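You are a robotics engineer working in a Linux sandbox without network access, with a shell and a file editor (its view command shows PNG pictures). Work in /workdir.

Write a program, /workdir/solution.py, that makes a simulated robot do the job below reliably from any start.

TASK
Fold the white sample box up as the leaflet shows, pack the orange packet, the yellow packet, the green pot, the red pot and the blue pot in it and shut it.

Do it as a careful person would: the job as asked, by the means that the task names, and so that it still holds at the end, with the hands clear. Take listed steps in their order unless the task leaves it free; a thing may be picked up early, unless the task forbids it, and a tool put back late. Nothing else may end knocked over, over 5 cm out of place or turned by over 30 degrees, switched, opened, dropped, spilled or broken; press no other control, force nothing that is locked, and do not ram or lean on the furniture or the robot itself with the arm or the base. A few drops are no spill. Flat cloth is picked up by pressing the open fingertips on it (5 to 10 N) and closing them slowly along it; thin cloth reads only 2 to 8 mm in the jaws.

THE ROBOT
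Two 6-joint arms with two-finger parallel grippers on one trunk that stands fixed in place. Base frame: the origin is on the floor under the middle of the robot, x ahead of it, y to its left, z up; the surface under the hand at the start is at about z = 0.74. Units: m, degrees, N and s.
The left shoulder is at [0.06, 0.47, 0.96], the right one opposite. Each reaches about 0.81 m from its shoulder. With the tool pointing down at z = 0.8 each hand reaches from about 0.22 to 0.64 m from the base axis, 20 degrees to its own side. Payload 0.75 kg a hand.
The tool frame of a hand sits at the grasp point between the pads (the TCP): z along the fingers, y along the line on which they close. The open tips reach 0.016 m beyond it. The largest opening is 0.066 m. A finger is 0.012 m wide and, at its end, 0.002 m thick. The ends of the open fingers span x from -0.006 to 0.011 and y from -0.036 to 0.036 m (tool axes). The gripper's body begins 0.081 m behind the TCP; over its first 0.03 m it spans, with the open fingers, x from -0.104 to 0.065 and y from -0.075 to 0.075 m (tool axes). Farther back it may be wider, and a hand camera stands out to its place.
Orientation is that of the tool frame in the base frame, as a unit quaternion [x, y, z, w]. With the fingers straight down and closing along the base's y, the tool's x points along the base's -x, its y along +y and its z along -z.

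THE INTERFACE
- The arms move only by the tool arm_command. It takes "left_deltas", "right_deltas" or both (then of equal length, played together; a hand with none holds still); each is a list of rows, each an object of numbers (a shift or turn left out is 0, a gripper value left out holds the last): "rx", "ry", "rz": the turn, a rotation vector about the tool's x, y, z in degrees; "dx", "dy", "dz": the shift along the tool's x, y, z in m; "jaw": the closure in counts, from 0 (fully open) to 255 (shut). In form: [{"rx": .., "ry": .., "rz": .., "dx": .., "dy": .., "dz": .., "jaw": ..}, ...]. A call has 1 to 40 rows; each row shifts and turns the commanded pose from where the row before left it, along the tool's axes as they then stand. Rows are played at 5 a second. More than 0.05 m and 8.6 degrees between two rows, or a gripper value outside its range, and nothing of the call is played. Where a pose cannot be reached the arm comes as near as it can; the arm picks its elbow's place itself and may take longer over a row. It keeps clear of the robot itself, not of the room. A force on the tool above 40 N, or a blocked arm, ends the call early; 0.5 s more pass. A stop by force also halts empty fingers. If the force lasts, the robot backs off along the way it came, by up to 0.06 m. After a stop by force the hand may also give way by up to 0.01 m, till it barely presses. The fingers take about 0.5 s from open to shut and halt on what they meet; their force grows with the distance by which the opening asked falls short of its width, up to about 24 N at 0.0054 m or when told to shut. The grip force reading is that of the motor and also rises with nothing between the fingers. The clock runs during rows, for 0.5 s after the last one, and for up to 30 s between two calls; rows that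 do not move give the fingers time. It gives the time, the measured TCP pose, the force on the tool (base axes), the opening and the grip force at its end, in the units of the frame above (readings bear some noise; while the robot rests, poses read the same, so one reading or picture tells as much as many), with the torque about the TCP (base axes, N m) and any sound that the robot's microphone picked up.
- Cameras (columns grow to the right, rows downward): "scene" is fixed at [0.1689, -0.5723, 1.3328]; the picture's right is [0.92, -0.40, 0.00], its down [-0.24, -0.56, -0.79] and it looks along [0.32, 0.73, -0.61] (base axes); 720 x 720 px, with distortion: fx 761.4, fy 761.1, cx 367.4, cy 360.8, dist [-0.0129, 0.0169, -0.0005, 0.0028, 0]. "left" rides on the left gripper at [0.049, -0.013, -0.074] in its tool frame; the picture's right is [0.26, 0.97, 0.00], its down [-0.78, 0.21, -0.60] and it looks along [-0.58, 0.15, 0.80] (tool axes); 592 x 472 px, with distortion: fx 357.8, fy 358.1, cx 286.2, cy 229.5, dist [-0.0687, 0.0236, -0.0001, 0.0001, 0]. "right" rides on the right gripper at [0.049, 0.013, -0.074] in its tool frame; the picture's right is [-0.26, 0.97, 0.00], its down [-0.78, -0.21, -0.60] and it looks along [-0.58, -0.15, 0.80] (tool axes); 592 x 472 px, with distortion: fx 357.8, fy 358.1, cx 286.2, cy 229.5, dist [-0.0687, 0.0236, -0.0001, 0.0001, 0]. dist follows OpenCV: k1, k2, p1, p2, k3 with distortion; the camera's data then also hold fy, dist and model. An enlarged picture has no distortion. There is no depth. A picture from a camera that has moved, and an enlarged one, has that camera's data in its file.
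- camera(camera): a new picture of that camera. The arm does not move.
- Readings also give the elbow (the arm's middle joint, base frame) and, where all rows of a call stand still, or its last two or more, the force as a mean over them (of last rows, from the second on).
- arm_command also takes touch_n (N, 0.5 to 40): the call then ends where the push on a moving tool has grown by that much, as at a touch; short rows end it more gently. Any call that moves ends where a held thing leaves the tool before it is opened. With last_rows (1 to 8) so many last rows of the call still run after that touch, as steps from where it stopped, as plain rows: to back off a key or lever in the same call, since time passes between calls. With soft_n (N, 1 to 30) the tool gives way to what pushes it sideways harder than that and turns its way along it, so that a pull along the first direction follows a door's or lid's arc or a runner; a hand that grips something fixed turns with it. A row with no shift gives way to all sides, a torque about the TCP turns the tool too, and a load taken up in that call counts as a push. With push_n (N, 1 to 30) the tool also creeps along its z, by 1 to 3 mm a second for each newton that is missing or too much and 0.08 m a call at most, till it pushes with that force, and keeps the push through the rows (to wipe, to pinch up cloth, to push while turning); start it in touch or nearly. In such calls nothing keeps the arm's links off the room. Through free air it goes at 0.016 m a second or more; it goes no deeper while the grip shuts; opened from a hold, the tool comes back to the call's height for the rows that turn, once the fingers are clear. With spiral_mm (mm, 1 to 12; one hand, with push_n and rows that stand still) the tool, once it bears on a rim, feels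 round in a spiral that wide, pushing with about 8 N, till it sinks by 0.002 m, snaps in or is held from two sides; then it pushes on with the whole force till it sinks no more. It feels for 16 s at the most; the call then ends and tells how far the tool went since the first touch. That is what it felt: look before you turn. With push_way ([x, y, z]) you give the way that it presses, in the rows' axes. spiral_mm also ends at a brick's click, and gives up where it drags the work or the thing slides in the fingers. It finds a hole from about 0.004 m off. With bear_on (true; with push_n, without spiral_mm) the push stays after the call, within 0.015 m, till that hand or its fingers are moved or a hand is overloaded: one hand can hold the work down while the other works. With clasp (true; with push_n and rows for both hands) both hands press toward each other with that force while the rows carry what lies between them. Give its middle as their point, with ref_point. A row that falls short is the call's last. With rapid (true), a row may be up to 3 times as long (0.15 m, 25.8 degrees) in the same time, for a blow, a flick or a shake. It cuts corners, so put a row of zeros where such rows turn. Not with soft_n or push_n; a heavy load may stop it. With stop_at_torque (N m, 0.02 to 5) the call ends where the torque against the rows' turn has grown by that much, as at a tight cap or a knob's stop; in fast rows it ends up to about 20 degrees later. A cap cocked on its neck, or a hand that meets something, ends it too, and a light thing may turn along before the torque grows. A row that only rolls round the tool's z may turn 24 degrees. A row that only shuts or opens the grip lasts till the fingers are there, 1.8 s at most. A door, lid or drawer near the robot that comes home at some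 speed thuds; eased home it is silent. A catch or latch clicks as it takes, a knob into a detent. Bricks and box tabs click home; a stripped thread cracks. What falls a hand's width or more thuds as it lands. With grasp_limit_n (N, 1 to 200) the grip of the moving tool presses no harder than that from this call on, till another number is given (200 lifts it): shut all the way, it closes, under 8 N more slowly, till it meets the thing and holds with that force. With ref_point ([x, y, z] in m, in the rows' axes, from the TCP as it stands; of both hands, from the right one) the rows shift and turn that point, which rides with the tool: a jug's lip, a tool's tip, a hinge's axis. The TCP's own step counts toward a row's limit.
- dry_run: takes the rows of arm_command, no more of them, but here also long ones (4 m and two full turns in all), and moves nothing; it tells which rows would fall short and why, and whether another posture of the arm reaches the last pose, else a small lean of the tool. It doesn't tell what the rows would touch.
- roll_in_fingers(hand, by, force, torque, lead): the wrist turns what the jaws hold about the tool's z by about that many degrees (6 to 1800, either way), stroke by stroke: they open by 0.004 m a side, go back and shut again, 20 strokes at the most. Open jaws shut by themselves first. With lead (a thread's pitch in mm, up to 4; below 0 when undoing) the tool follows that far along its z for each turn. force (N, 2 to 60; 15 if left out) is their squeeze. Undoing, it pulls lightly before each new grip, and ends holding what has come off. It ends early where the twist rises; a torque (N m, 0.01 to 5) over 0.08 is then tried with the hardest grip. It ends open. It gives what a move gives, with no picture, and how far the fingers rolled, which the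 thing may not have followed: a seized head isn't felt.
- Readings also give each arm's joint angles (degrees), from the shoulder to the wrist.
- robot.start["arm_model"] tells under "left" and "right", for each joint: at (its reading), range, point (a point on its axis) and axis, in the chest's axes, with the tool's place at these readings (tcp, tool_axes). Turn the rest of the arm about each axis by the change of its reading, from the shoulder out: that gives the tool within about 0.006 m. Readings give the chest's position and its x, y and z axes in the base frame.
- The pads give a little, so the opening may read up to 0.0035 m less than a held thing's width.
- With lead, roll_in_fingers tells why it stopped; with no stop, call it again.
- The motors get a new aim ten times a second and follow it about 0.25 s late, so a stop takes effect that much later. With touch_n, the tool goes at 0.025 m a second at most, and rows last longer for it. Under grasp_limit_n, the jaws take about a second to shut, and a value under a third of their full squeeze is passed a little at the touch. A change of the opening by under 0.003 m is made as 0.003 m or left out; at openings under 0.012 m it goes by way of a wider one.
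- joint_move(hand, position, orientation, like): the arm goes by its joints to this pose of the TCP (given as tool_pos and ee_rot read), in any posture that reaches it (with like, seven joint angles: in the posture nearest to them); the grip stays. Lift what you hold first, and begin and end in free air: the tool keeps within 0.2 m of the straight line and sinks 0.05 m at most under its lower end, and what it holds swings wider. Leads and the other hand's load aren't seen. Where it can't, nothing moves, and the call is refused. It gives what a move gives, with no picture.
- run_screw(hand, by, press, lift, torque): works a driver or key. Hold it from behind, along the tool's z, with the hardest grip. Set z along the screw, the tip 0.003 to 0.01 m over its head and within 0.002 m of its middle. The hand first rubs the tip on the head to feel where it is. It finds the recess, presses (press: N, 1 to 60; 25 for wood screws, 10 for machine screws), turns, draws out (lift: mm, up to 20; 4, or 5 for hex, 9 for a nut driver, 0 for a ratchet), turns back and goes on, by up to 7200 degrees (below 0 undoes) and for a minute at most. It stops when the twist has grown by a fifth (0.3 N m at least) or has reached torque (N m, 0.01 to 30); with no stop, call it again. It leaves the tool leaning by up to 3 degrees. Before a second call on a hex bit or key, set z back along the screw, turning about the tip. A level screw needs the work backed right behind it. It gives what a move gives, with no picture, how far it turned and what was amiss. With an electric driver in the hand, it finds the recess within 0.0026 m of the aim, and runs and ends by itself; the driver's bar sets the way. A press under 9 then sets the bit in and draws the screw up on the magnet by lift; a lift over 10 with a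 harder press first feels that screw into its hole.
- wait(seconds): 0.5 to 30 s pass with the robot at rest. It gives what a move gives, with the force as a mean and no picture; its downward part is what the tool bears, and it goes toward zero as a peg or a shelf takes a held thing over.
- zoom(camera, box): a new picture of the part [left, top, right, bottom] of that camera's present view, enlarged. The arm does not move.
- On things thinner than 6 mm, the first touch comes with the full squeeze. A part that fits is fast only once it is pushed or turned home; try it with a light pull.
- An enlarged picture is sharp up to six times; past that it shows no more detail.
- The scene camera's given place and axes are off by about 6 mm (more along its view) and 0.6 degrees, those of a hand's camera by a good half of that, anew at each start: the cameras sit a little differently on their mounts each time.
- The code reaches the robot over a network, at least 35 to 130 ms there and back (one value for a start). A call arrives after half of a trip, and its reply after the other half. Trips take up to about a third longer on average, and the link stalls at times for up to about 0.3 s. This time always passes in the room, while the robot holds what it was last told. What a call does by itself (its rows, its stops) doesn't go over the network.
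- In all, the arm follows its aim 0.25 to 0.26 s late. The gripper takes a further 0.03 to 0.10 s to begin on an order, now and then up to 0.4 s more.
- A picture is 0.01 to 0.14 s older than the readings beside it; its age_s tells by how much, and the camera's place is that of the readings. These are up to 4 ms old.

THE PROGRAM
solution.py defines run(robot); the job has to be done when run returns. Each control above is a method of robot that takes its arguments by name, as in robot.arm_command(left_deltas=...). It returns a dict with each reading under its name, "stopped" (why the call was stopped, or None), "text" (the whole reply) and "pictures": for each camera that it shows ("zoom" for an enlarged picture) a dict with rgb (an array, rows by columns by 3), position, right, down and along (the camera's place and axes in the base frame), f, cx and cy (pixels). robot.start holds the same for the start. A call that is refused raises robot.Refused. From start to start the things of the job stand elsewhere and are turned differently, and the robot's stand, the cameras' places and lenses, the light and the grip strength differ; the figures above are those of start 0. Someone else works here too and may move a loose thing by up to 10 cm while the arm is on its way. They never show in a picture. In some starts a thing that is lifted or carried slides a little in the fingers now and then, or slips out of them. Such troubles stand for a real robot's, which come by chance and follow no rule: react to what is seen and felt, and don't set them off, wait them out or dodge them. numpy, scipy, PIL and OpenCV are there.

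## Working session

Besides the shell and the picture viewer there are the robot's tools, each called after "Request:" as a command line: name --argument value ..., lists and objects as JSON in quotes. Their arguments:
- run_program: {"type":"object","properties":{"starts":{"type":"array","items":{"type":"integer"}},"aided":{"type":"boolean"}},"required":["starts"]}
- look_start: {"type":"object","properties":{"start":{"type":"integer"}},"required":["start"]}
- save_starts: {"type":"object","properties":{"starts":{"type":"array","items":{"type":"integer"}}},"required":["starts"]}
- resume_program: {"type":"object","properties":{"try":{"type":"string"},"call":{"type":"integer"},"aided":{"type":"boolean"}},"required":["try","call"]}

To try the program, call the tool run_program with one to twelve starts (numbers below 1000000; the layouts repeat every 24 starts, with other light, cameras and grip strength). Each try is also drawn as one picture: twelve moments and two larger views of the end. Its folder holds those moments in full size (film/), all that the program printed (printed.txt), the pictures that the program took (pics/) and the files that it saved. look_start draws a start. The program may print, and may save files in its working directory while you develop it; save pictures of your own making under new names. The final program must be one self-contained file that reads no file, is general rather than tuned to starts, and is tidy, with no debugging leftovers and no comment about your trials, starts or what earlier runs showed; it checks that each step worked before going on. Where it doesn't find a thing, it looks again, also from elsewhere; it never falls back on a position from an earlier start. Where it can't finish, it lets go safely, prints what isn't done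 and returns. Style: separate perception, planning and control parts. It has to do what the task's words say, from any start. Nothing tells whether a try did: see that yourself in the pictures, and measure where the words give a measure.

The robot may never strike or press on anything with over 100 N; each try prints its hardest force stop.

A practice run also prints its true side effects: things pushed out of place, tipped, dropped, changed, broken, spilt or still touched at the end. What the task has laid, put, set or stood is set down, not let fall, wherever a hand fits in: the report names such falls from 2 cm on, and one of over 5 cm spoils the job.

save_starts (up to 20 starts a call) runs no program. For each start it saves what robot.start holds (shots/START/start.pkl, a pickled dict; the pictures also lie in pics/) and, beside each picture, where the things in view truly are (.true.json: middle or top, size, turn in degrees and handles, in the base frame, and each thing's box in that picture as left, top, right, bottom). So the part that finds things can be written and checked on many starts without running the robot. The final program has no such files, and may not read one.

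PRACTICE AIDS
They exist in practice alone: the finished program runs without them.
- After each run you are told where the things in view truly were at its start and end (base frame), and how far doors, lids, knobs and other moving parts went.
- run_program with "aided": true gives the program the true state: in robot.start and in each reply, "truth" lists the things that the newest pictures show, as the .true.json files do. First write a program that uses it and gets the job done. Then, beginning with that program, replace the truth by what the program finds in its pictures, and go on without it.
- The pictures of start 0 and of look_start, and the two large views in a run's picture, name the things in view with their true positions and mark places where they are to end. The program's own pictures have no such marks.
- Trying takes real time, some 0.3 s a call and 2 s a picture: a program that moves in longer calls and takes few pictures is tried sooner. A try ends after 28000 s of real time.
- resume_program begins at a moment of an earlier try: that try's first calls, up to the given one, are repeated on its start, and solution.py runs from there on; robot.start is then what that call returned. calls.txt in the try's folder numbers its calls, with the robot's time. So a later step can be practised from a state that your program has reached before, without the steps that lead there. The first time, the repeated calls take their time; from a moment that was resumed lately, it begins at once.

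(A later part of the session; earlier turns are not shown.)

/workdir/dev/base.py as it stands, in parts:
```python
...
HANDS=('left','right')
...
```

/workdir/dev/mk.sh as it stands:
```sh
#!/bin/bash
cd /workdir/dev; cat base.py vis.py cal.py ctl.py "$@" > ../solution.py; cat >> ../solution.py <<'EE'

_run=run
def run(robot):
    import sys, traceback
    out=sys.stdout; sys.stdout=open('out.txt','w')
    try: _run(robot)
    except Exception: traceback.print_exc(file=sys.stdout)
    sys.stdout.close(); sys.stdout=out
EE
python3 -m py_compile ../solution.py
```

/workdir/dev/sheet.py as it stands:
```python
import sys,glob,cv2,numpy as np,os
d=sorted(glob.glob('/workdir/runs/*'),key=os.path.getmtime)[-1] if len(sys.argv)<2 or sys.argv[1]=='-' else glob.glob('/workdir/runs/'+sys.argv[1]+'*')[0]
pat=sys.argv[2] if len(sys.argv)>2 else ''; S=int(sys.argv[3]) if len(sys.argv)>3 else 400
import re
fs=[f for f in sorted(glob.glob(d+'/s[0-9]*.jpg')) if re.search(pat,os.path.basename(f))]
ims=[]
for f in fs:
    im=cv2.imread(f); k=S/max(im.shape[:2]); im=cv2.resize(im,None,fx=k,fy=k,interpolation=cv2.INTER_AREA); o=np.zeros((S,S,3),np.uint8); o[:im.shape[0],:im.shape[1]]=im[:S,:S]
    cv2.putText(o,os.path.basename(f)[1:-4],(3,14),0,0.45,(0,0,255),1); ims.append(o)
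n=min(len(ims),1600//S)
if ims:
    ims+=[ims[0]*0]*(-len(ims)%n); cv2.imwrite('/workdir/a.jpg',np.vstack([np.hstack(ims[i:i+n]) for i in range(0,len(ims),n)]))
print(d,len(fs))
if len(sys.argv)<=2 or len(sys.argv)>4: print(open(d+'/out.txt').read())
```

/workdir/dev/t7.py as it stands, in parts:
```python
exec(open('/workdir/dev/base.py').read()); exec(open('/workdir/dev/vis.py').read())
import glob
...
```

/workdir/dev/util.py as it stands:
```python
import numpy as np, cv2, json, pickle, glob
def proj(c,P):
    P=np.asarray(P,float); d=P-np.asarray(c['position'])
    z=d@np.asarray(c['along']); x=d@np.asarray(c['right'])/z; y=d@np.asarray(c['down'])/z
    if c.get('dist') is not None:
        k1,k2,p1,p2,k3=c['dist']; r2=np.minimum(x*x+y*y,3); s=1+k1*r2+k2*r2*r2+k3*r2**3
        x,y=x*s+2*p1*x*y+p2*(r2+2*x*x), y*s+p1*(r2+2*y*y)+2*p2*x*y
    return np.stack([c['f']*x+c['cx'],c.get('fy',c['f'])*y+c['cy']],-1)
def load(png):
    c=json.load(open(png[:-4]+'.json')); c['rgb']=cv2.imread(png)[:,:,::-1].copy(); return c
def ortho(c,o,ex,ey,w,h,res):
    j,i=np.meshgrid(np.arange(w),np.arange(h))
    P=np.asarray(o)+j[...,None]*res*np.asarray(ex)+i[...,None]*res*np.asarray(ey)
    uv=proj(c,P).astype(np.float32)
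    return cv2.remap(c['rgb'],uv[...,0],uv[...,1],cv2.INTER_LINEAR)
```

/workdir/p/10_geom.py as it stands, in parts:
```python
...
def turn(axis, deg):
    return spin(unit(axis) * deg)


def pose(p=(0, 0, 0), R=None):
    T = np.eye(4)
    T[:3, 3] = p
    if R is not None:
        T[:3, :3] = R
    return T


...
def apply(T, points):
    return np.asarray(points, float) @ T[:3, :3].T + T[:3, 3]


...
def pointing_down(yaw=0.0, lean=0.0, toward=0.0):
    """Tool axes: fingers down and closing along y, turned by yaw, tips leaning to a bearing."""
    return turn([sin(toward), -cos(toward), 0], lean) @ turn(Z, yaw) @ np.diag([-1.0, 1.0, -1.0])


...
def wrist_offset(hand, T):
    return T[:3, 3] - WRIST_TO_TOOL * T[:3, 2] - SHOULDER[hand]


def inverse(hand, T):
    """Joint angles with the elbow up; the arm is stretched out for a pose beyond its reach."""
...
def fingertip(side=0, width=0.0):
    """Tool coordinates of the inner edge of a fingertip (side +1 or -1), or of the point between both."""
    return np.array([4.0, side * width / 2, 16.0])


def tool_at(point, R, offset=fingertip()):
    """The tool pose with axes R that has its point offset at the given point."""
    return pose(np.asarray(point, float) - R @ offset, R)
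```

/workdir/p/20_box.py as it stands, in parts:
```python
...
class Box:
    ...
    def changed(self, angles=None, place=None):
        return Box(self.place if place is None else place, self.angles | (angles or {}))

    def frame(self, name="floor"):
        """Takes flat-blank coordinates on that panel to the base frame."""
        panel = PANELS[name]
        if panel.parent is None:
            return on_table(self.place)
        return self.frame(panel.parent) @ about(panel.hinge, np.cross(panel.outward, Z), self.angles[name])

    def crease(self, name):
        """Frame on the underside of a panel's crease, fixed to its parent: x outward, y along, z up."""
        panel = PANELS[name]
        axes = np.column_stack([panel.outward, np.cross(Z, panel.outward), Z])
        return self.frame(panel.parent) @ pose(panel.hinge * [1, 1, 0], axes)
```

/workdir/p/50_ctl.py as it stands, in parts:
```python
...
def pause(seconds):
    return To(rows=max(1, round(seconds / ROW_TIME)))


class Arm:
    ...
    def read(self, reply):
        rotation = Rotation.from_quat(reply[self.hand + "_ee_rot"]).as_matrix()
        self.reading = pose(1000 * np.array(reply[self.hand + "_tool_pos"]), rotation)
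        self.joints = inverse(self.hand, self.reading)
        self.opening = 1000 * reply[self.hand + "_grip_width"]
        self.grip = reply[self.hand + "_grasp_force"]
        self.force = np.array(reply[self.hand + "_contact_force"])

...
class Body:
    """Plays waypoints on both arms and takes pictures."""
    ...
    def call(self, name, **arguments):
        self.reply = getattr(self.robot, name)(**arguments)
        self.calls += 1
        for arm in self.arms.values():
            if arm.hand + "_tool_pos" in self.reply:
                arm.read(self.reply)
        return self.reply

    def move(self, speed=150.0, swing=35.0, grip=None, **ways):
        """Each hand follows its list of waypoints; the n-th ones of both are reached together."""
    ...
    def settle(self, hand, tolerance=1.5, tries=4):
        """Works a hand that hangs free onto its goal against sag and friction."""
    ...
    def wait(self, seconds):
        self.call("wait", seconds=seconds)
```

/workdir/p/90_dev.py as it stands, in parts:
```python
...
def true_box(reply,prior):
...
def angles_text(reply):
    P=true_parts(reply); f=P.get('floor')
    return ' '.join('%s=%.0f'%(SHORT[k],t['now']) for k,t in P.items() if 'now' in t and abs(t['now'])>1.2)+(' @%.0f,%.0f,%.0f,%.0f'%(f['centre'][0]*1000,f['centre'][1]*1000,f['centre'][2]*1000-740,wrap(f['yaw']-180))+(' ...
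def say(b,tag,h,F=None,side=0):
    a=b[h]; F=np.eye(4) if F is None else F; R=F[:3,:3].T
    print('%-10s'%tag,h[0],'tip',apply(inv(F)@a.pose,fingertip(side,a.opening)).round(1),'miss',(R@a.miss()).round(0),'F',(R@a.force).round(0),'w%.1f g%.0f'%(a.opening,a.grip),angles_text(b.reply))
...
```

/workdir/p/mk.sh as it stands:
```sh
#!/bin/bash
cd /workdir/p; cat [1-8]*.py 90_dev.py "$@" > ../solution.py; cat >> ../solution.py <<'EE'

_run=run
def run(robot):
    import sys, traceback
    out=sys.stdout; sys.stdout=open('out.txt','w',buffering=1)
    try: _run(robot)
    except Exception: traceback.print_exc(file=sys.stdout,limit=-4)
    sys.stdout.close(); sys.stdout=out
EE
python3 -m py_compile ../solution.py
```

```bash
cd /workdir; cat dev/e10.py dev/e11.py; cat runs/018_start6/out.txt | cut -c1-170 | head -40; cat runs/019_start6/out.txt | cut -c1-170 | head -40
```

```text
def ang(a,n):
    for t in a.last['truth']:
        if SHORT.get(t['name'][17:])==n: return t['now']
def run(robot):
    a=Rig2(robot,'/workdir/runs/017_start6/end.pkl'); h='left'; a.look('scene'); a.B=box_true(a.truth)
    def P(u,z,roll,w): return tipat(a.B,[u,45,z],turn(Y,roll)@tool(-90),(0.004,w/2000,0.016))
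    def idle(n=1):
        a.last=robot.wait(seconds=n); a.calls+=1
    for k in range(2):
        a.go(left=[P(-88,60,0,66),0,P(-88,10,0,66),None]); a.settle(h)
        a.go(left=[P(-88,3,0,66),Press(0,0,-9),Press(0,0,-18),None],speed=0.03); a.say('press',h,(0.004,.033,0.016))
        a.go(left=[jaw(10),None,None,None,None,None],grasp_limit_n=10); w=a.last['left_grip_width']*1000; a.say('close',h,(0.004,w/2000,0.016))
        for roll in (10,20,30,40):
            ub=app(inv(a.B)@a.true(h),[0.004,w/2000,0.016])[0]*1000
            a.go(left=[P(ub,3,roll,w)],spin=15); w=a.last['left_grip_width']*1000; a.say('roll%d'%roll,h,(0.004,w/2000,0.016))
        idle(6); a.say('6s',h)
        a.go(left=[Press(0,0,0),0,None,None]); a.say('open',h)
        a.go(left=[P(-80,60,roll,66),None]); a.say('away',h); a.B=box_true(a.last['truth'])
    for top in (100,120,135):
        th=ang(a,'SN'); r0=min(0,max(-25,th-90))
        def F(roll,z=0): return about(app(a.B,[-0.1015,0,0.0015]),a.B[:3,1],roll)@tipat(a.B,[-101.5,45,12+z],tool(-90))
        a.go(left=[P(-88,70,r0,66),P(-92,22,r0,66),None]); a.say('hover',h); snap(a,'h',('left',))
        for w in (50,35,20,0):
            a.go(left=[blend(P(-92,22,r0,66),F(r0),1-w/66),jaw(w),None,None],grasp_limit_n=15); a.say('w%d'%w,h)
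        for roll in np.linspace(r0,top-90,5)[1:]:
            a.go(left=[F(roll)],spin=20); a.say('roll%d'%roll,h)
        snap(a,'t',('left',))
        a.go(left=[F(0),0,None,None]); a.say('open',h)
        a.go(left=[F(0,70)]); a.say('away',h); a.B=box_true(a.last['truth'])
    a.save('end')
def ang(a,n):
    for t in a.last['truth']:
        if SHORT.get(t['name'][17:])==n: return t['now']
def run(robot):
    a=Rig2(robot,'/workdir/runs/018_start6/end.pkl'); h='left'; a.look('scene'); a.B=box_true(a.truth)
    for g in HANDS: a.cmd[g]=a.at(g); a.trim[g]=np.array([0,-0.45,-0.2,0.1,0.1,-0.1]); a.goal[g]=a.true(g)
    def P(u,z,roll,w): return tipat(a.B,[u,45,z],turn(Y,roll)@tool(-90),(0.004,w/2000,0.016))
    def idle(n=1):
        a.last=robot.wait(seconds=n); a.calls+=1
    for top,hold,r in ((135,15,12),(145,0.5,25),(145,15,25)):
        def F(roll,z=0): return about(app(a.B,[-0.1015,0,0.0015]),a.B[:3,1],roll)@tipat(a.B,[-101.5,55,r+z],tool(-90))
        a.go(left=[F(0,60),F(0),None]); a.settle(h); a.say('hover',h)
        a.go(left=[jaw(0),None,None,None],grasp_limit_n=15); a.say('w',h)
        a.go(left=[F(x) for x in np.linspace(0,top-90,8)],spin=20); a.say('top',h)
        idle(hold); a.say('held',h)
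        a.go(left=[F(x) for x in np.linspace(top-90,0,8)]+[0,None,None]); a.say('open',h)
        a.go(left=[F(0,60)]); a.say('away',h); idle(10); a.say('10s',h); a.B=box_true(a.last['truth'])
    a.go(left=[P(-88,70,-22,66),None]); a.say('lean',h); a.go(left=[P(-92,22,-22,66),None]); a.say('lean',h)
    a.go(left=[F(0,60)]); a.say('away',h)
    a.save('end')
press tip [-86.7  45.8   2.4] err [-1. -1.  1.] F [-1.7, 0.6, 22.5] w 66.0 0.1  SN=18 ([0.396, 0.007, 0.741], -177.0, 0) 
close tip [-88.1  46.4   2.3] err [-6. -2.  1.] F [2.4, -2.6, 21.9] w 54.0 9.2  SN=18 ([0.395, 0.007, 0.741], -177.0, 0) 
roll10 tip [-88.4  46.4   2.6] err [ 0. -2.  1.] F [-2.7, 4.3, 21.6] w 52.8 9.1  SN=31 ([0.395, 0.007, 0.741], -177.0, 0) 
roll20 tip [-88.2  46.5   3.1] err [-0. -2.  1.] F [-5.6, 7.9, 23.6] w 51.3 9.6  SN=43 ([0.395, 0.007, 0.741], -177.0, 0) 
roll30 tip [-90.9  46.6   3.5] err [ 2. -2.  1.] F [-5.7, 5.9, 23.4] w 47.4 7.9  SN=54 ([0.395, 0.007, 0.741], -177.0, 0) 
roll40 tip [-92.5  47.    3.6] err [ 2. -2.  0.] F [-7.4, 8.2, 27.3] w 45.0 7.9  SN=64 ([0.395, 0.007, 0.741], -177.0, 0) 
6s tip [-110.6   47.1   17.5] err [ 2. -2.  1.] F [-7.1, 6.6, 27.3] w 44.4 8.9  SN=63 ([0.396, 0.007, 0.742], -176.0, 0) 
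open tip [-113.8   40.5   25. ] err [ 5.  5. -7.] F [-6.0, 6.2, 9.1] w 65.1 0.1  SN=34 ([0.402, 0.002, 0.742], -176.0, 0) 
away tip [-105.3   42.5   79.2] err [-0.  3.  2.] F [-0.9, -0.3, -1.9] w 66.0 0.1  SN=34 ([0.402, 0.002, 0.742], -176.0, 0) 
press tip [-87.9  45.7   2.6] err [ 0. -1.  1.] F [0.3, -1.8, 20.3] w 66.0 0.1  SN=34 ([0.402, 0.002, 0.741], -176.0, 0) 
close tip [-96.   49.    2.6] err [-12.  -4.   1.] F [5.4, -3.0, 16.5] w 24.6 7.0  SN=60 ([0.399, 0.003, 0.741], -176.0, 0) 
roll10 tip [-96.8  49.1   2.9] err [-4. -4.  1.] F [-2.1, 5.8, 21.2] w 13.2 2.3  SN=83 ([0.398, 0.004, 0.741], -176.0, 0) 
roll20 tip [-96.8  48.9   3.1] err [-1. -3.  1.] F [-5.6, 8.2, 24.0] w 9.6 0.1  SN=97 ([0.398, 0.003, 0.741], -176.0, 0) 
roll30 tip [-96.5  48.9   3.4] err [-0. -3. -0.] F [-6.7, 8.6, 25.1] w 9.0 0.1  SN=107 ([0.398, 0.003, 0.741], -176.0, 0) 
roll40 tip [-96.3  48.7   3.5] err [-0. -3. -0.] F [-7.8, 10.2, 27.9] w 8.1 0.1  SN=117 ([0.398, 0.003, 0.741], -176.0, 0) 
6s tip [-99.2  48.5   6. ] err [-0. -3. -0.] F [-6.6, 8.5, 27.5] w 8.1 0.0  SN=117 ([0.398, 0.003, 0.741], -176.0, 0) 
open tip [-106.8   37.4   24.1] err [  7.   8. -18.] F [-2.9, 4.7, 21.9] w 63.0 0.1  SN=68 ([0.411, -0.006, 0.742], -176.0, 0) 
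away tip [-106.    45.5   77.7] err [ 1. -0.  4.] F [6.2, -7.1, -2.4] w 66.0 0.2  SN=68 ([0.411, -0.005, 0.742], -177.0, 0) 
hover tip [-118.5   46.    17.7] err [-4. -1. -8.] F [1.4, -1.2, 3.5] w 66.0 0.1  SN=68 ([0.411, -0.005, 0.742], -177.0, 0) 
w50 tip [-116.5   43.4   16.4] err [-2.  2. -6.] F [-0.6, 3.6, 0.3] w 50.1 0.1  SN=68 ([0.411, -0.005, 0.742], -177.0, 0) 
w35 tip [-113.3   42.8   16.7] err [-1.  2. -6.] F [-0.2, 1.9, 0.4] w 35.1 0.1  SN=68 ([0.411, -0.005, 0.742], -177.0, 0) 
w20 tip [-109.3   41.6   17.7] err [-1.  3. -7.] F [-1.1, 3.5, 2.0] w 20.1 0.0  SN=68 ([0.411, -0.005, 0.742], -177.0, 0) 
w0 tip [-102.9   42.5   18.1] err [-2.  2. -7.] F [-1.6, 3.6, 0.7] w 2.1 17.4  SN=68 ([0.412, -0.005, 0.742], -177.0, 0) 
roll-13 tip [-101.3   42.    19.2] err [-2.  3. -7.] F [-1.6, 4.4, 1.3] w 2.1 17.9  SN=75 ([0.412, -0.005, 0.742], -177.0, 0) 
roll-5 tip [-100.8   43.5   20.1] err [-2.  1. -8.] F [-2.5, 5.0, 0.6] w 2.1 17.4  SN=83 ([0.41, -0.004, 0.742], -177.0, 0) 
roll2 tip [-99.   42.7  20.5] err [-2.  2. -8.] F [-2.9, 4.6, 0.8] w 2.1 17.5  SN=91 ([0.409, -0.006, 0.742], -177.0, 0) 
roll10 tip [-97.7  42.5  19.8] err [-2.  3. -8.] F [-3.7, 4.1, 1.4] w 2.1 17.8  SN=98 ([0.408, -0.006, 0.742], -177.0, 0) 
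open tip [-99.9  44.6  18.1] err [-1.  0. -6.] F [2.4, -3.5, -2.1] w 66.0 0.1  SN=68 ([0.408, -0.006, 0.742], -178.0, 0) 
away tip [-102.1   42.7   84.4] err [ 1.  2. -2.] F [1.3, -0.2, -2.7] w 66.0 0.1  SN=68 ([0.408, -0.006, 0.742], -178.0, 0) 
hover tip [-120.6   44.2   26.4] err [ -2.   1. -17.] F [0.6, 0.0, 1.2] w 66.0 0.1  SN=68 ([0.408, -0.006, 0.742], -178.0, 0) 
w50 tip [-116.3   42.7   27.7] err [ -2.   2. -18.] F [-0.7, 1.0, 0.7] w 50.1 0.0  SN=68 ([0.408, -0.006, 0.742], -178.0, 0) 
w35 tip [-112.9   43.2   28.3] err [ -1.   2. -18.] F [-0.5, 0.4, 2.1] w 35.4 0.0  SN=68 ([0.408, -0.006, 0.742], -178.0, 0) 
w20 tip [-109.1   42.9   28.1] err [ -1.   2. -17.] F [-1.7, 4.4, 1.1] w 20.4 0.0  SN=68 ([0.408, -0.006, 0.742], -178.0, 0) 
w0 tip [-103.9   42.2   28.2] err [ -1.   3. -17.] F [-1.2, 2.6, 0.9] w 2.1 17.8  SN=68 ([0.412, -0.009, 0.742], -178.0, 0) 
roll-8 tip [-99.8  43.1  29.5] err [ -3.   2. -18.] F [-1.1, 3.8, 2.7] w 2.1 17.3  SN=80 ([0.41, -0.008, 0.742], -179.0, 0) 
roll4 tip [-97.8  43.3  30.1] err [ -3.   2. -18.] F [-2.3, 3.5, 0.2] w 2.1 17.3  SN=92 ([0.406, -0.008, 0.742], -178.0, 0) 
roll17 tip [-94.7  42.7  29.4] err [ -4.   2. -18.] F [-2.5, 4.6, 2.4] w 2.1 17.2  SN=105 ([0.403, -0.008, 0.742], -178.0, 0) 
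roll30 tip [-94.1  41.6  28.2] err [ -2.   3. -18.] F [-4.0, 6.7, 0.7] w 2.4 16.4  SN=118 ([0.398, -0.009, 0.742], -178.0, 0) 
open tip [-99.9  44.6  23.9] err [ -2.   1. -12.] F [2.2, -3.2, -2.7] w 65.4 0.0  SN=69 ([0.401, -0.01, 0.742], -178.0, 0) 
away tip [-100.7   45.3   95. ] err [ -1.  -0. -13.] F [-0.5, 0.2, -1.6] w 65.4 0.0  SN=69 ([0.401, -0.01, 0.742], -178.0, 0) 
   TEXT 144 ["left joints allow a turn about the tool's z of: [140.0, -200.0]"]
   TEXT 145 ["left joints allow a turn about the tool's z of: [140.0, -200.0]"]
   TEXT 146 ["left joints allow a turn about the tool's z of: [140.0, -200.0]"]
   TEXT 147 ["left joints allow a turn about the tool's z of: [140.0, -200.0]"]
hover tip [-101.1   54.5   13. ] err [-0.  0. -1.] F [0.5, -2.0, 0.2] w 65.7 0.1  SN=72 ([0.39, -0.012, 0.742], -178.0, 0) 
   TEXT 148 ["left joints allow a turn about the tool's z of: [140.0, -200.0]"]
w tip [-99.4  56.2  12.6] err [-2. -1. -1.] F [-1.7, 2.0, 0.8] w 2.4 12.8  SN=89 ([0.388, -0.01, 0.742], -178.0, 0) 
   TEXT 149 ["left joints allow a turn about the tool's z of: [130.0, -220.0]"]
top tip [-91.2  49.8  16.1] err [-3.  5. -7.] F [-5.8, 6.0, 1.2] w 2.4 13.1  SN=131 ([0.388, -0.017, 0.745], -178.0, 2) 
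held tip [-90.8  49.4  16.2] err [-3.  5. -7.] F [-3.8, 3.9, 1.2] w 2.4 13.5  SN=131 ([0.389, -0.017, 0.745], -178.0, 2) 
   TEXT 151 ["left joints allow a turn about the tool's z of: [140.0, -200.0]"]
open tip [-99.4  53.8  17.3] err [-2.  1. -5.] F [3.0, -5.2, -1.9] w 65.7 0.1  SN=77 ([0.388, -0.013, 0.742], -178.0, 0) 
   TEXT 152 ["left joints allow a turn about the tool's z of: [140.0, -200.0]"]
away tip [-99.6  54.1  79.3] err [-2.  1. -7.] F [0.0, -0.6, -2.6] w 65.7 0.0  SN=77 ([0.388, -0.013, 0.742], -178.0, 0) 
10s tip [-99.7  52.7  83.2] err [ -2.   2. -11.] F [0.9, -1.7, -1.4] w 65.7 0.1  SN=77 ([0.388, -0.013, 0.742], -178.0, 0) 
   TEXT 154 ["left joints allow a turn about the tool's z of: [150.0, -200.0]"]
   TEXT 155 ["left joints allow a turn about the tool's z of: [140.0, -200.0]"]
hover tip [-101.6   55.6   24.1] err [ 0. -0.  1.] F [-2.6, 4.1, 0.8] w 65.7 0.0  SN=77 ([0.388, -0.013, 0.742], -178.0, 0) 
   TEXT 156 ["left joints allow a turn about the tool's z of: [140.0, -200.0]"]
w tip [-99.5  55.1  23.8] err [-2.  0.  1.] F [-2.0, 3.9, 1.9] w 2.1 17.2  SN=90 ([0.386, -0.012, 0.742], -178.0, 0) 
   TEXT 157 ['left hand out of reach, approached as far as the arm can: row 14 (row 14: joint 2 at its end (1 is at the shoulder); short by 0.004 m and 4.0 degrees)', "le
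top tip [-84.4  52.6  22.2] err [ 4.  2. -9.] F [-5.7, 6.2, 1.6] w 2.1 16.8  SN=134 ([0.385, -0.015, 0.744], -178.0, 1) 
held tip [-84.5  52.4  22.3] err [ 4.  3. -9.] F [-5.5, 6.4, 1.4] w 2.1 17.6  SN=134 ([0.385, -0.015, 0.744], -178.0, 1) 
   TEXT 159 ["left joints allow a turn about the tool's z of: [160.0, -190.0]"]
open tip [-104.4   51.8   26.4] err [ 5.  3. -1.] F [1.8, -3.7, -1.9] w 66.0 0.1  SN=79 ([0.385, -0.015, 0.742], -177.0, 0) 
   TEXT 160 ["left joints allow a turn about the tool's z of: [150.0, -190.0]"]
away tip [-110.1   51.    87. ] err [11.  4. -2.] F [0.9, 0.0, -2.7] w 66.0 0.0  SN=79 ([0.385, -0.015, 0.742], -177.0, 0) 
10s tip [-110.    49.3   90.9] err [11.  6. -6.] F [0.9, -0.9, -1.9] w 66.0 0.1  SN=79 ([0.385, -0.015, 0.742], -177.0, 0) 
   TEXT 162 ["left joints allow a turn about the tool's z of: [160.0, -190.0]"]
   TEXT 163 ["left joints allow a turn about the tool's z of: [160.0, -190.0]"]
hover tip [-99.3  55.4  26.2] err [-0. -0. -1.] F [-0.9, 2.3, 1.4] w 66.0 0.1  SN=79 ([0.385, -0.015, 0.742], -177.0, 0) 
   TEXT 164 ["left joints allow a turn about the tool's z of: [160.0, -190.0]"]
w tip [-97.7  54.4  25.5] err [-2.  1. -0.] F [0.2, 2.4, 3.5] w 2.1 16.7  SN=81 ([0.388, -0.014, 0.742], -177.0, 0) 
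   TEXT 165 ["left joints allow a turn about the tool's z of: [130.0, -210.0]"]
top tip [-81.7  53.2  20.7] err [ 1.  2. -8.] F [-5.3, 5.7, 2.4] w 2.1 16.9  SN=135 ([0.383, -0.015, 0.742], -177.0, 0) 
held tip [-81.7  53.   20.4] err [ 1.  2. -7.] F [-1.8, 1.8, 0.9] w 2.4 17.8  SN=135 ([0.383, -0.015, 0.742], -177.0, 0) 
   TEXT 167 ["left joints allow a turn about the tool's z of: [160.0, -190.0]"]
open tip [-101.6   52.3   26. ] err [ 2.  3. -1.] F [1.9, -2.5, -3.1] w 65.7 0.1  SN=80 ([0.383, -0.016, 0.742], -177.0, 0) 
   TEXT 168 ["left joints allow a turn about the tool's z of: [160.0, -190.0]"]
away tip [-109.5   50.9   86.9] err [10.  4. -2.] F [0.9, 0.7, -1.7] w 65.7 0.0  SN=80 ([0.383, -0.016, 0.742], -177.0, 0) 
```

```bash
mkdir -p /workdir/x; cd /workdir/p; cat >> 90_dev.py <<'E'

def old_calibration(b):
    st=pickle.load(open('/workdir/runs/006_start6/cal.pkl','rb'))
    for h in HANDS:
        x=st['x'][h]; a=b[h]; a.errors=np.r_[x[:6],x[6:9]*1000,np.degrees(x[9:12]),x[12:15]*1000]
        a.goal,a.goal_joints=a.pose,a.joints
    b.calls=31
def dump(b,box,name='end'):
    pickle.dump(dict(arms={h:b[h].__dict__ for h in HANDS},calls=b.calls,place=box.place,angles=box.angles,extra=getattr(b,'extra',None)),open(name+'.pkl','wb')); print('SAVED',name,'call',b.calls)
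def undump(robot,run,name='end'):
    import glob
    st=pickle.load(open(glob.glob('/workdir/runs/%s*/%s.pkl'%(run,name))[0],'rb')); b=Body(robot)
    for h in HANDS: b[h].__dict__.update(st['arms'][h])
    b.calls=st['calls']; b.extra=st.get('extra'); return b,Box(st['place'],st['angles'])
NS=[0]
def snap(b,name,cam,box=None,at=(0,0,20),half=170,keep=True):
    if cam=='scene':
        if not hasattr(b,'sc'): b.sc=b.call('camera',camera='scene')['pictures']['scene']
        sc=b.sc; d=apply(box.frame(),at)-1000*np.array(sc['position']); z=d@sc['along']; u=sc['f']*(d@sc['right'])/z+sc['cx']; v=sc['f']*(d@sc['down'])/z+sc['cy']; r=half*sc['f']/z
        p=b.call('zoom',camera='scene',box=[int(k) for k in np.clip([u-r,v-r,u+r,v+r],0,720)])['pictures']['zoom']
    else: p=b.call('camera',camera=cam)['pictures'][cam]
    NS[0]+=1; cv2.imwrite('s%03d_%s_%s.jpg'%(NS[0],name,cam),p['rgb'][:,:,::-1])
    if keep and cam!='scene':
        pickle.dump(dict(shot=p,hand=cam,reading=b[cam].reading,errors=b[cam].errors,truth=b.reply.get('truth'),box=None if box is None else (box.place,box.angles)),open('v%03d_%s.pkl'%(NS[0],name),'wb'))
E
cat > 40_plan.py <<'E'

# =====================================================================================
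# Planning
# =====================================================================================

PARK = {"left": pose([330, 400, 1030], pointing_down(-10)), "right": pose([330, -380, 1030], pointing_down(10))}
OWN_SIDE = {"left": 1, "right": -1}
OTHER = {"left": "right", "right": "left"}


def strain(hand, T):
    """How far a pose lies beyond what the arm takes with ease; 0 or less is good."""
    q = inverse(hand, T)
    return max(np.linalg.norm(wrist_offset(hand, T)) - 580, 3 * np.max(JOINT_RANGE[:, 0] + 4 - q), 3 * np.max(q - JOINT_RANGE[:, 1] + 4))


class Straddle:
    """Tool poses with the fingers on both sides of a crease, in that crease's axes."""

    def __init__(self, hand, crease, along, lean):
        self.crease, self.along = crease, along
        self.outer = 1 if crease[0, 0] * OWN_SIDE[hand] > 0 else -1
        self.lean = lean

    def axes(self, roll):
        return turn(Y, -roll) @ turn(X, self.lean) @ pointing_down(-90 * self.outer)

    def at(self, finger, out, up, roll, width):
        """finger: +1 places the outer fingertip, -1 the inner one, 0 the point between them."""
        corner = 5 * abs(sin(self.lean)) * np.array([-sin(roll), 0, cos(roll)])
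        return self.crease @ tool_at(np.array([out, self.along, up]) + corner, self.axes(roll), fingertip(finger * self.outer, width))

    def holding(self, radius, roll):
        return self.at(0, -radius * sin(roll), CARD / 2 + radius * cos(roll), roll, 0)
E
cat > ../x/common.py <<'E'
def relook(b,box,hand,name='l'):
    snap(b,name,hand,box); return true_box(b.reply,box)
def fold_flat(b,hand,box,name,along,lean,outer=None,hold=12,top=54):
    a=b[hand]; d=PANELS[name].depth; w=min(OPEN,d+18); S=Straddle(hand,box.crease(name),along,lean); C=S.crease
    if outer: S.outer=outer
    mv=lambda *way,**k: b.move(**{hand:list(way)},**k)
    tell=lambda t,f=-1: say(b,t,hand,C,f*S.outer)
    print(name,'strain',[round(strain(hand,T)) for T in (S.at(1,d+6,0,-4,w),S.at(-1,-17,3,45,59),S.holding(22,top))])
    mv(To(S.at(1,d+6,75,-4,w),w),speed=220,swing=42); mv(S.at(1,d+6,10,-4,w),To()); b.settle(hand); tell('hover',1)
    mv(To(S.at(1,d+6,0,-4,w),push=2),To(),S.at(1,d-3,0,-4,w),speed=25); tell('edge',1)
    inner=d-3-w
    mv(To(S.at(-1,inner,3,-2.3,w),push=18,rows=4),To()); tell('pin')
    mv(To(width=0),pause(.6),grip=12); tell('pinch')
    bb=w-d
    for rolls in ((4,8,15,22),(30,38,46)):
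        mv(*[S.at(-1,inner,3,r,bb*cos(r)+np.sqrt(d*d-(bb*sin(r))**2)-1) for r in rolls],swing=20); tell('roll%d'%rolls[-1])
    b.wait(3)
    a.width=a.opening
    mv(To(S.at(-1,inner,3,46,OPEN),OPEN,rows=2),*[S.at(-1,inner,3,r,OPEN) for r in (30,15,2)],grip=200); tell('reset')
    mv(*[To(S.at(-1,inner,3,r,k),k) for r,k in ((2,54),(4,44),(8,34),(12,26))],speed=25,grip=15); tell('close')
    h=inner+bb
    mv(To(S.at(0,h,7,5,14),14,push=0,rows=4)); tell('upright',0)
    mv(S.at(0,h,23,0,0),speed=40); mv(To(width=0),pause(.6),grip=20); tell('face',0)
    S.crease=C@pose([h,0,0])
    mv(*[S.holding(22,r) for r in np.linspace(0,top,7)],swing=25); tell('over',0)
    b.wait(hold); tell('held',0)
    mv(*[S.holding(22,r) for r in np.linspace(top,-5,7)],To(width=30,rows=2),S.holding(80,-5),grip=200); tell('away',0)
E
cat > ../x/e1.py <<'E'
def run(robot):
    b=Body(robot); old_calibration(b); box=Box((389,11,3)); snap(b,'0','scene',box); box=true_box(b.reply,box); print(box.place)
    def P(box,h,z): return box.frame()@tool_at([0,90 if h=='left' else -200,z],pointing_down(-90*OWN_SIDE[h],10,-90*OWN_SIDE[h]))
    b.move(**{h:[P(box,h,60),P(box,h,12),To()] for h in HANDS},speed=200)
    for h in HANDS: b.settle(h); say(b,'hover',h,box.frame())
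    b.move(**{h:[To(P(box,h,4),push=8),To()] for h in HANDS},speed=25)
    for h in HANDS: say(b,'press',h,box.frame())
    goal=box.changed(place=(375,95,0))
    b.move(**{h:[P(goal,h,4),To()] for h in HANDS},speed=50)
    for h in HANDS: say(b,'drag',h,goal.frame())
    b.move(**{h:[To(push=0,rows=2),P(goal,h,80)] for h in HANDS}); b.move(right=[PARK['right']],left=[P(goal,'left',200)],speed=220)
    box=relook(b,goal,'left'); print(box.place)
    dump(b,box,'drag')
    fold_flat(b,'left',box,'far side',35,-8)
    b.move(left=[P(box,'left',200)],speed=220); box=relook(b,box,'left'); print(box.place)
    dump(b,box,'far')
    fold_flat(b,'left',box,'near side',-35,8)
    b.move(left=[P(box,'left',200)],speed=220); box=relook(b,box,'left'); print(box.place,angles_text(b.reply))
    dump(b,box)
E
./mk.sh ../x/common.py ../x/e1.py
```

```text
(no output)
```

Request:
resume_program --try "006_start6" --call 31 --aided true

```text
start 6: the program ran to its end; ended at 121 s after 36 calls; force stops 0; side effects: none; picture: runs/022_start6/film.png
truly, at the start (base frame, m): white sample box middle [0.389, 0.011, 0.741], turned -177.0 degrees; orange packet middle [0.598, -0.048, 0.75], turned -99.0 degrees; white sample box inside top [0.389, 0.01, 0.743], turned -177.0 degrees; yellow packet middle [0.607, -0.196, 0.75], turned -97.0 degrees; green pot middle [0.554, 0.194, 0.75], turned -89.0 degrees; red pot middle [0.6, 0.108, 0.75], turned -102.0 degrees; blue pot middle [0.596, 0.031, 0.75], turned -80.0 degrees; white sample box wall top middle [0.382, 0.144, 0.741], turned to -0.0 degrees (shut 90.0, open 0.0); white sample box inner wall middle [0.38, 0.171, 0.741], turned to 0.0 degrees (shut 90.0, open 0.0); white sample box front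 wall middle [0.383, 0.117, 0.741], turned to -0.0 degrees (shut 90.0, open 0.0); white sample box right front ear middle [0.258, 0.112, 0.741], turned to -0.0 degrees (shut 90.0, open 0.0); white sample box back wall middle [0.395, -0.094, 0.741], turned to -0.0 degrees (shut 90.0, open 0.0); white sample box right back ear middle [0.27, -0.101, 0.741], turned to 0.0 degrees (shut 90.0, open 0.0); white sample box lid middle [0.401, -0.195, 0.741], turned to 0.0 degrees (shut 90.0, open 0.0); white sample box right lid wing middle [0.286, -0.204, 0.741], turned to 0.0 degrees (shut 90.0, open 0.0); white sample box right side middle [0.264, 0.004, 0.741], turned to 0.0 degrees (shut 90.0, open 0.0)
truly, at the end (base frame, m): white sample box middle [0.374, 0.078, 0.742], turned -177.0 degrees; white sample box inside top [0.374, 0.076, 0.743], turned -177.0 degrees; yellow packet middle [0.607, -0.196, 0.75], turned -97.0 degrees; green pot middle [0.554, 0.194, 0.75], turned -89.0 degrees; red pot middle [0.6, 0.108, 0.75], turned -102.0 degrees; blue pot middle [0.596, 0.031, 0.75], turned -80.0 degrees; white sample box right side middle [0.248, 0.072, 0.742], turned to 0.0 degrees (shut 90.0, open 0.0); white sample box right front ear middle [0.244, 0.179, 0.742], turned to 0.0 degrees (shut 90.0, open 0.0); white sample box right back ear middle [0.253, -0.033, 0.742], turned to 0.0 degrees (shut 90.0, open 0.0); white sample box front wall middle [0.369, 0.183, 0.742], turned to 0.0 degrees (shut 90.0, open 0.0); white sample box wall top middle [0.368, 0.211, 0.742], turned to 0.1 degrees (shut 90.0, open 0.0); white sample box inner wall middle [0.367, 0.237, 0.742], turned to 0.0 degrees (shut 90.0, open 0.0); white sample box back wall middle [0.379,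 -0.028, 0.742], turned to -0.0 degrees (shut 90.0, open 0.0); white sample box right lid wing middle [0.268, -0.137, 0.742], turned to 0.1 degrees (shut 90.0, open 0.0); white sample box left side middle [0.499, 0.083, 0.745], turned to 7.1 degrees (shut 90.0, open 0.0); white sample box left front ear middle [0.495, 0.19, 0.744], turned to 0.0 degrees (shut 90.0, open 0.0)
truly, parts that move: white sample box wall top turns from 90 (shut) to 0 (open) degrees: -0 at the start, -0 to 0.1 on the way, 0.1 at the end; white sample box inner wall turns from 90 (shut) to 0 (open) degrees: 0 at the start, 0 to 0 on the way, 0 at the end; white sample box front wall turns from 90 (shut) to 0 (open) degrees: -0 at the start, -0 to 0.1 on the way, 0 at the end; white sample box right front ear turns from 90 (shut) to 0 (open) degrees: -0 at the start, -0 to -0 on the way, 0 at the end; white sample box back wall turns from 90 (shut) to 0 (open) degrees: -0 at the start, -0 to -0 on the way, -0 at the end; white sample box right back ear turns from 90 (shut) to 0 (open) degrees: 0 at the start, 0 to 0 on the way, 0 at the end; white sample box lid turns from 90 (shut) to 0 (open) degrees: 0 at the start, 0 to 0 on the way, 0 at the end; white sample box right lid wing turns from 90 (shut) to 0 (open) degrees: 0 at the start, 0 to 0.1 on the way, 0.1 at the end
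```

```bash
cd /workdir; python3 dev/sheet.py
```

```text
/workdir/runs/022_start6 3
[389.23  11.3    3.14]
hover      l tip [-0.1 90.3 12.6] miss [ 0. -0. -1.] F [-1.  1.  2.] w66.0 g0  @389,11,1,3
hover      r tip [  -1.2 -199.5   11.8] miss [ 1. -0.  0.] F [0. 1. 0.] w66.0 g0  @389,11,1,3
press      l tip [-0.  92.2  3.4] miss [ 0. -2.  1.] F [-1.  3. 13.] w65.7 g0  @389,11,2,3
press      r tip [  -2.6 -202.3    4.2] miss [ 3.  2. -0.] F [-2. -1. 16.] w66.0 g0  @389,11,2,3
drag       l tip [-2.4 88.8  3.9] miss [2. 1. 0.] F [ 3. -4.  1.] w66.0 g0  @385,75,2,2
drag       r tip [  13.3 -217.3    5.2] miss [-13.  17.  -1.] F [ -1. -10.  17.] w65.7 g0  @385,75,2,2
[384.2   80.44   1.37]
SAVED drag call 41
far side strain [-16, -73, -65]
hover      l tip [54.6 35.8  9.8] miss [-0. -0.  1.] F [-2.  1. -2.] w66.0 g0  @384,80,2,1
edge       l tip [50.6 38.2  1.2] miss [-5. -3. -0.] F [ 8. -5.  0.] w66.0 g0  @383,80,2,2
pin        l tip [-17.5  39.4   3.6] miss [-3. -5. -0.] F [ 8. -4. 14.] w65.7 g0  @381,81,1,2
pinch      l tip [-17.7  39.6   3.6] miss [-2. -5. -0.] F [ 4. -2. 14.] w65.4 g10  @381,81,1,2
roll22     l tip [-17.5  41.1   4.1] miss [ 4. -6.  3.] F [ 2. -1. 15.] w46.8 g0 SF=5 @380,81,1,2
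roll46     l tip [-12.9  42.3   5. ] miss [10. -7. 17.] F [ 0. -1.  7.] w4.8 g0 SF=5 @383,82,1,2
reset      l tip [-15.2  43.3   3.5] miss [-5. -8.  0.] F [-1.  3. 20.] w65.4 g0 SF=5 @380,83,1,2
close      l tip [-19.7  46.4   3.6] miss [ -3. -11.  -0.] F [ 2.  2. 16.] w29.7 g0 SF=7 @369,83,2,4
upright    l tip [-2.4 32.7 11.4] miss [-1.  2. -4.] F [-4.  3.  1.] w14.4 g0 SF=7 @374,78,2,3
face       l tip [-2.4 32.9 26.3] miss [-1.  2. -3.] F [-4.  3.  1.] w0.0 g18 SF=7 @374,78,2,3
over       l tip [-18.3  35.3  18.2] miss [-3. -0. -3.] F [ 1. -1.  1.] w0.0 g19 SF=7 @374,78,2,3
held       l tip [-19.4  36.9  16.3] miss [-2. -2. -1.] F [ 0. -0.  1.] w0.0 g19 SF=7 @374,78,2,3
away       l tip [ 4.5 33.1 80.6] miss [-1.  2.  1.] F [ 1.  0. -2.] w30.0 g0 SF=7 @374,78,2,3
[374.04  77.61   2.64]
SAVED far call 61
near side strain [-109, -51, -22]
hover      l tip [ 54.3 -35.6  11.5] miss [-0.  0. -1.] F [-1.  2. -2.] w65.7 g0 SF=7 @374,78,2,3
   TEXT 67 ["left hand out of reach, approached as far as the arm can: row 2 (row 2: the arm would meet the robot's body; short by 0.007 m and 0.0 degrees)"]
Traceback (most recent call last):
  File "solution.py", line 515, in run
    fold_flat(b,'left',box,'near side',-35,8)
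    ~~~~~~~~~^^^^^^^^^^^^^^^^^^^^^^^^^^^^^^^^
  File "solution.py", line 481, in fold_flat
    mv(To(S.at(1,d+6,0,-4,w),push=2),To(),S.at(1,d-3,0,-4,w),speed=25); tell('edge',1)
    ~~^^^^^^^^^^^^^^^^^^^^^^^^^^^^^^^^^^^^^^^^^^^^^^^^^^^^^^^^^^^^^^^^
  File "solution.py", line 477, in <lambda>
    mv=lambda *way,**k: b.move(**{hand:list(way)},**k)
                        ~~~~~~^^^^^^^^^^^^^^^^^^^^^^^^
  File "solution.py", line 387, in move
    raise Setback(reply["stopped"] or "a pose was out of reach")
<run_path>.Setback: a pose was out of reach
```

```bash
cd /workdir; cat > x/lay.py <<'E'
import sys; sys.path.insert(0,'/workdir/dev')
from util import *
tiles=[]
for s in range(24):
    st=pickle.load(open(f'shots/{s}/start.pkl','rb')); o=None
    for cam in ('scene','left','right'):
        c=st['pictures'][cam]; im=ortho(c,[0.75,0.5,0.741],[0,-1,0],[-1,0,0],400,260,0.0025)
        if o is None: o=im.copy()
        else:
            m=(o.max(2)<75)&(im.max(2)>75); o[m]=im[m]
    for y in (0.4,0.2,0,-0.2,-0.4): cv2.line(o,(int((0.5-y)/0.0025),0),(int((0.5-y)/0.0025),259),(0,255,255) if y else (255,255,0),1)
    for x in (0.2,0.4,0.6): cv2.line(o,(0,int((0.75-x)/0.0025)),(399,int((0.75-x)/0.0025)),(0,255,255),1)
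    cv2.putText(o,str(s),(3,16),0,0.6,(255,0,0),2); tiles.append(o)
cv2.imwrite('a.jpg',np.vstack([np.hstack(tiles[i:i+4]) for i in range(0,24,4)])[:,:,::-1])
E
python3 x/lay.py
```

```text
(no output)
```

View /workdir/a.jpg

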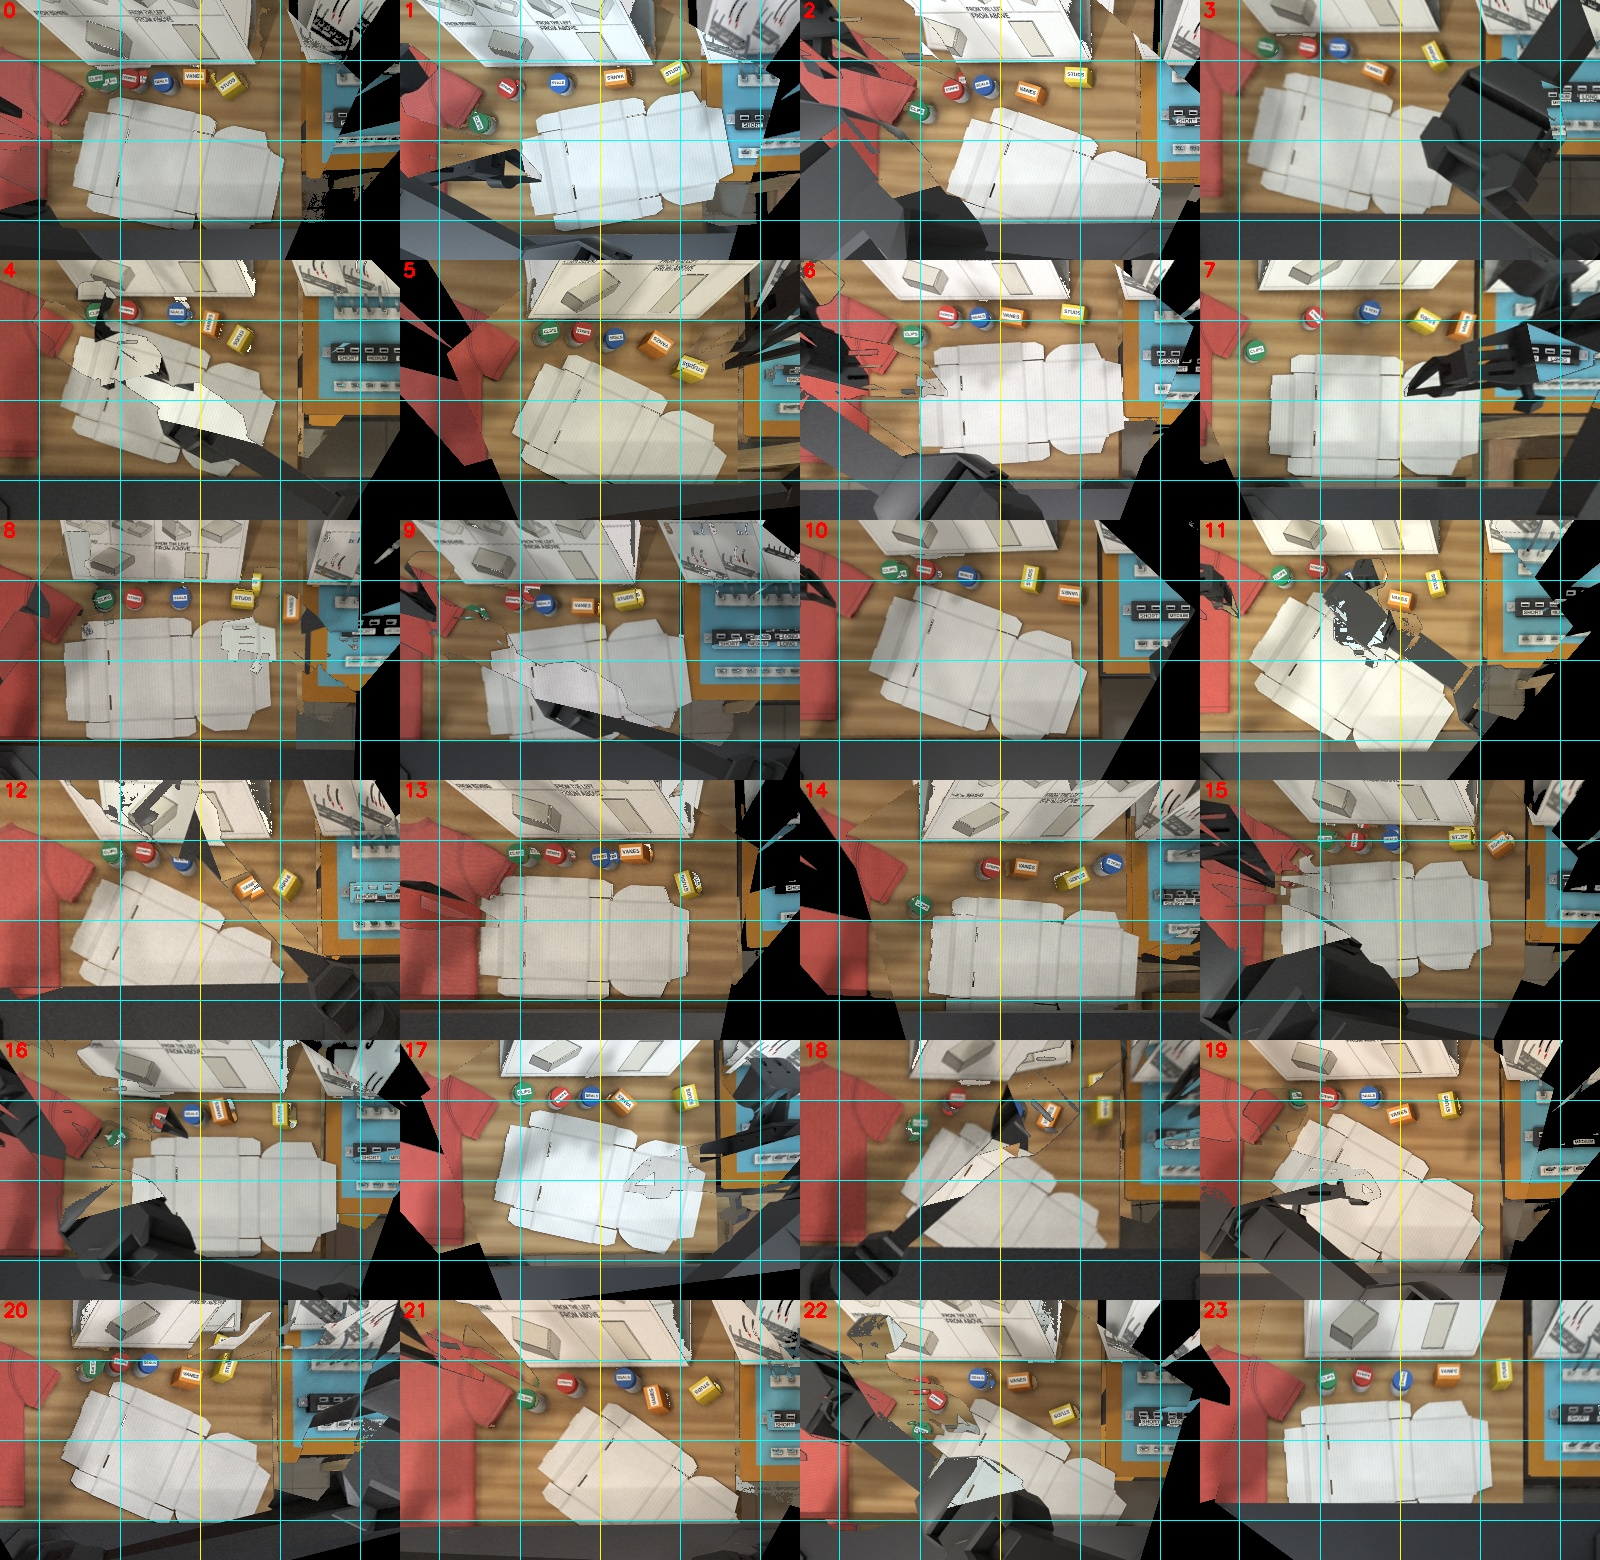

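```bash
cd /workdir/p; cat > ../x/common.py <<'E'
def relook(b,box,hand,name='l'):
    snap(b,name,hand,box); return true_box(b.reply,box)
def above(b,box,hand,at,name='l',z=170):
    R=pointing_down(-90*OWN_SIDE[hand],10,-90*OWN_SIDE[hand]); p=apply(box.frame(),[*at,z])+[0,OWN_SIDE[hand]*110,0]
    b.move(**{hand:[pose(p,R),To()]},speed=220,swing=42); return relook(b,box,hand,name)
def edge_pass(b,hand,box,name,along,lean,push=22,r0=-3.5,gap=6,steps=((0,4,8),(15,22),(30,38),(46,))):
    a=b[hand]; d=PANELS[name].depth; w=min(OPEN,d+20); S=Straddle(hand,box.crease(name),along,lean); C=S.crease
    mv=lambda *way,**k: b.move(**{hand:list(way)},**k)
    tell=lambda t,f=-1: say(b,t,hand,C,f*S.outer)
    inner=d+gap-w
    print(name,'strain',[round(strain(hand,T)) for T in (S.at(1,d+6,0,-4,w),S.at(-1,-17,3,45,59))])
    mv(To(S.at(-1,inner,75,r0,w),w),speed=220,swing=42,grip=200); mv(S.at(-1,inner,12,r0,w),To()); b.settle(hand)
    mv(S.at(-1,inner,3,r0,w),To(push=push,rows=3),To(),speed=25); tell('pin')
    k=w-gap
    mv(To(S.at(-1,inner,3,r0,k),k-6,rows=3),To()); tell('pinch')
    for rolls in steps:
        k=a.opening
        mv(*[To(S.at(-1,inner,3,r,k-1),k-6) for r in rolls],swing=20); tell('roll%d'%rolls[-1])
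    b.wait(3); k=a.opening
    mv(To(S.at(-1,inner,3,46,OPEN),OPEN,rows=2),To(S.at(-1,inner,15,40,OPEN),push=0,rows=2),S.at(-1,inner,70,10,OPEN)); tell('away')
E
cat > ../x/e2.py <<'E'
def run(robot):
    b,box=undump(robot,'022','drag')
    box=above(b,box,'left',(60,0))
    edge_pass(b,'left',box,'far side',35,0); box=above(b,box,'left',(0,100))
    edge_pass(b,'left',box,'inner wall',0,0,push=28); box=above(b,box,'left',(0,0))
    b.move(left=[PARK['left']],speed=220)
    box=above(b,box,'right',(0,-200))
    edge_pass(b,'right',box,'far wing',0,0,push=16); box=above(b,box,'right',(0,-200))
    edge_pass(b,'right',box,'near wing',0,0); box=above(b,box,'right',(0,-200))
    edge_pass(b,'right',box,'flap',0,0); box=above(b,box,'right',(0,-200))
    dump(b,box)
E
python3 - <<'E'
import re
s=open('40_plan.py').read()
s=s.replace("self.outer = 1 if crease[0, 0] * OWN_SIDE[hand] > 0 else -1","self.outer = 1 if crease[0, 0] * OWN_SIDE[hand] + 0.5 * crease[1, 0] > 0 else -1")
open('40_plan.py','w').write(s)
E
./mk.sh ../x/common.py ../x/e2.py
```

```text
(no output)
```

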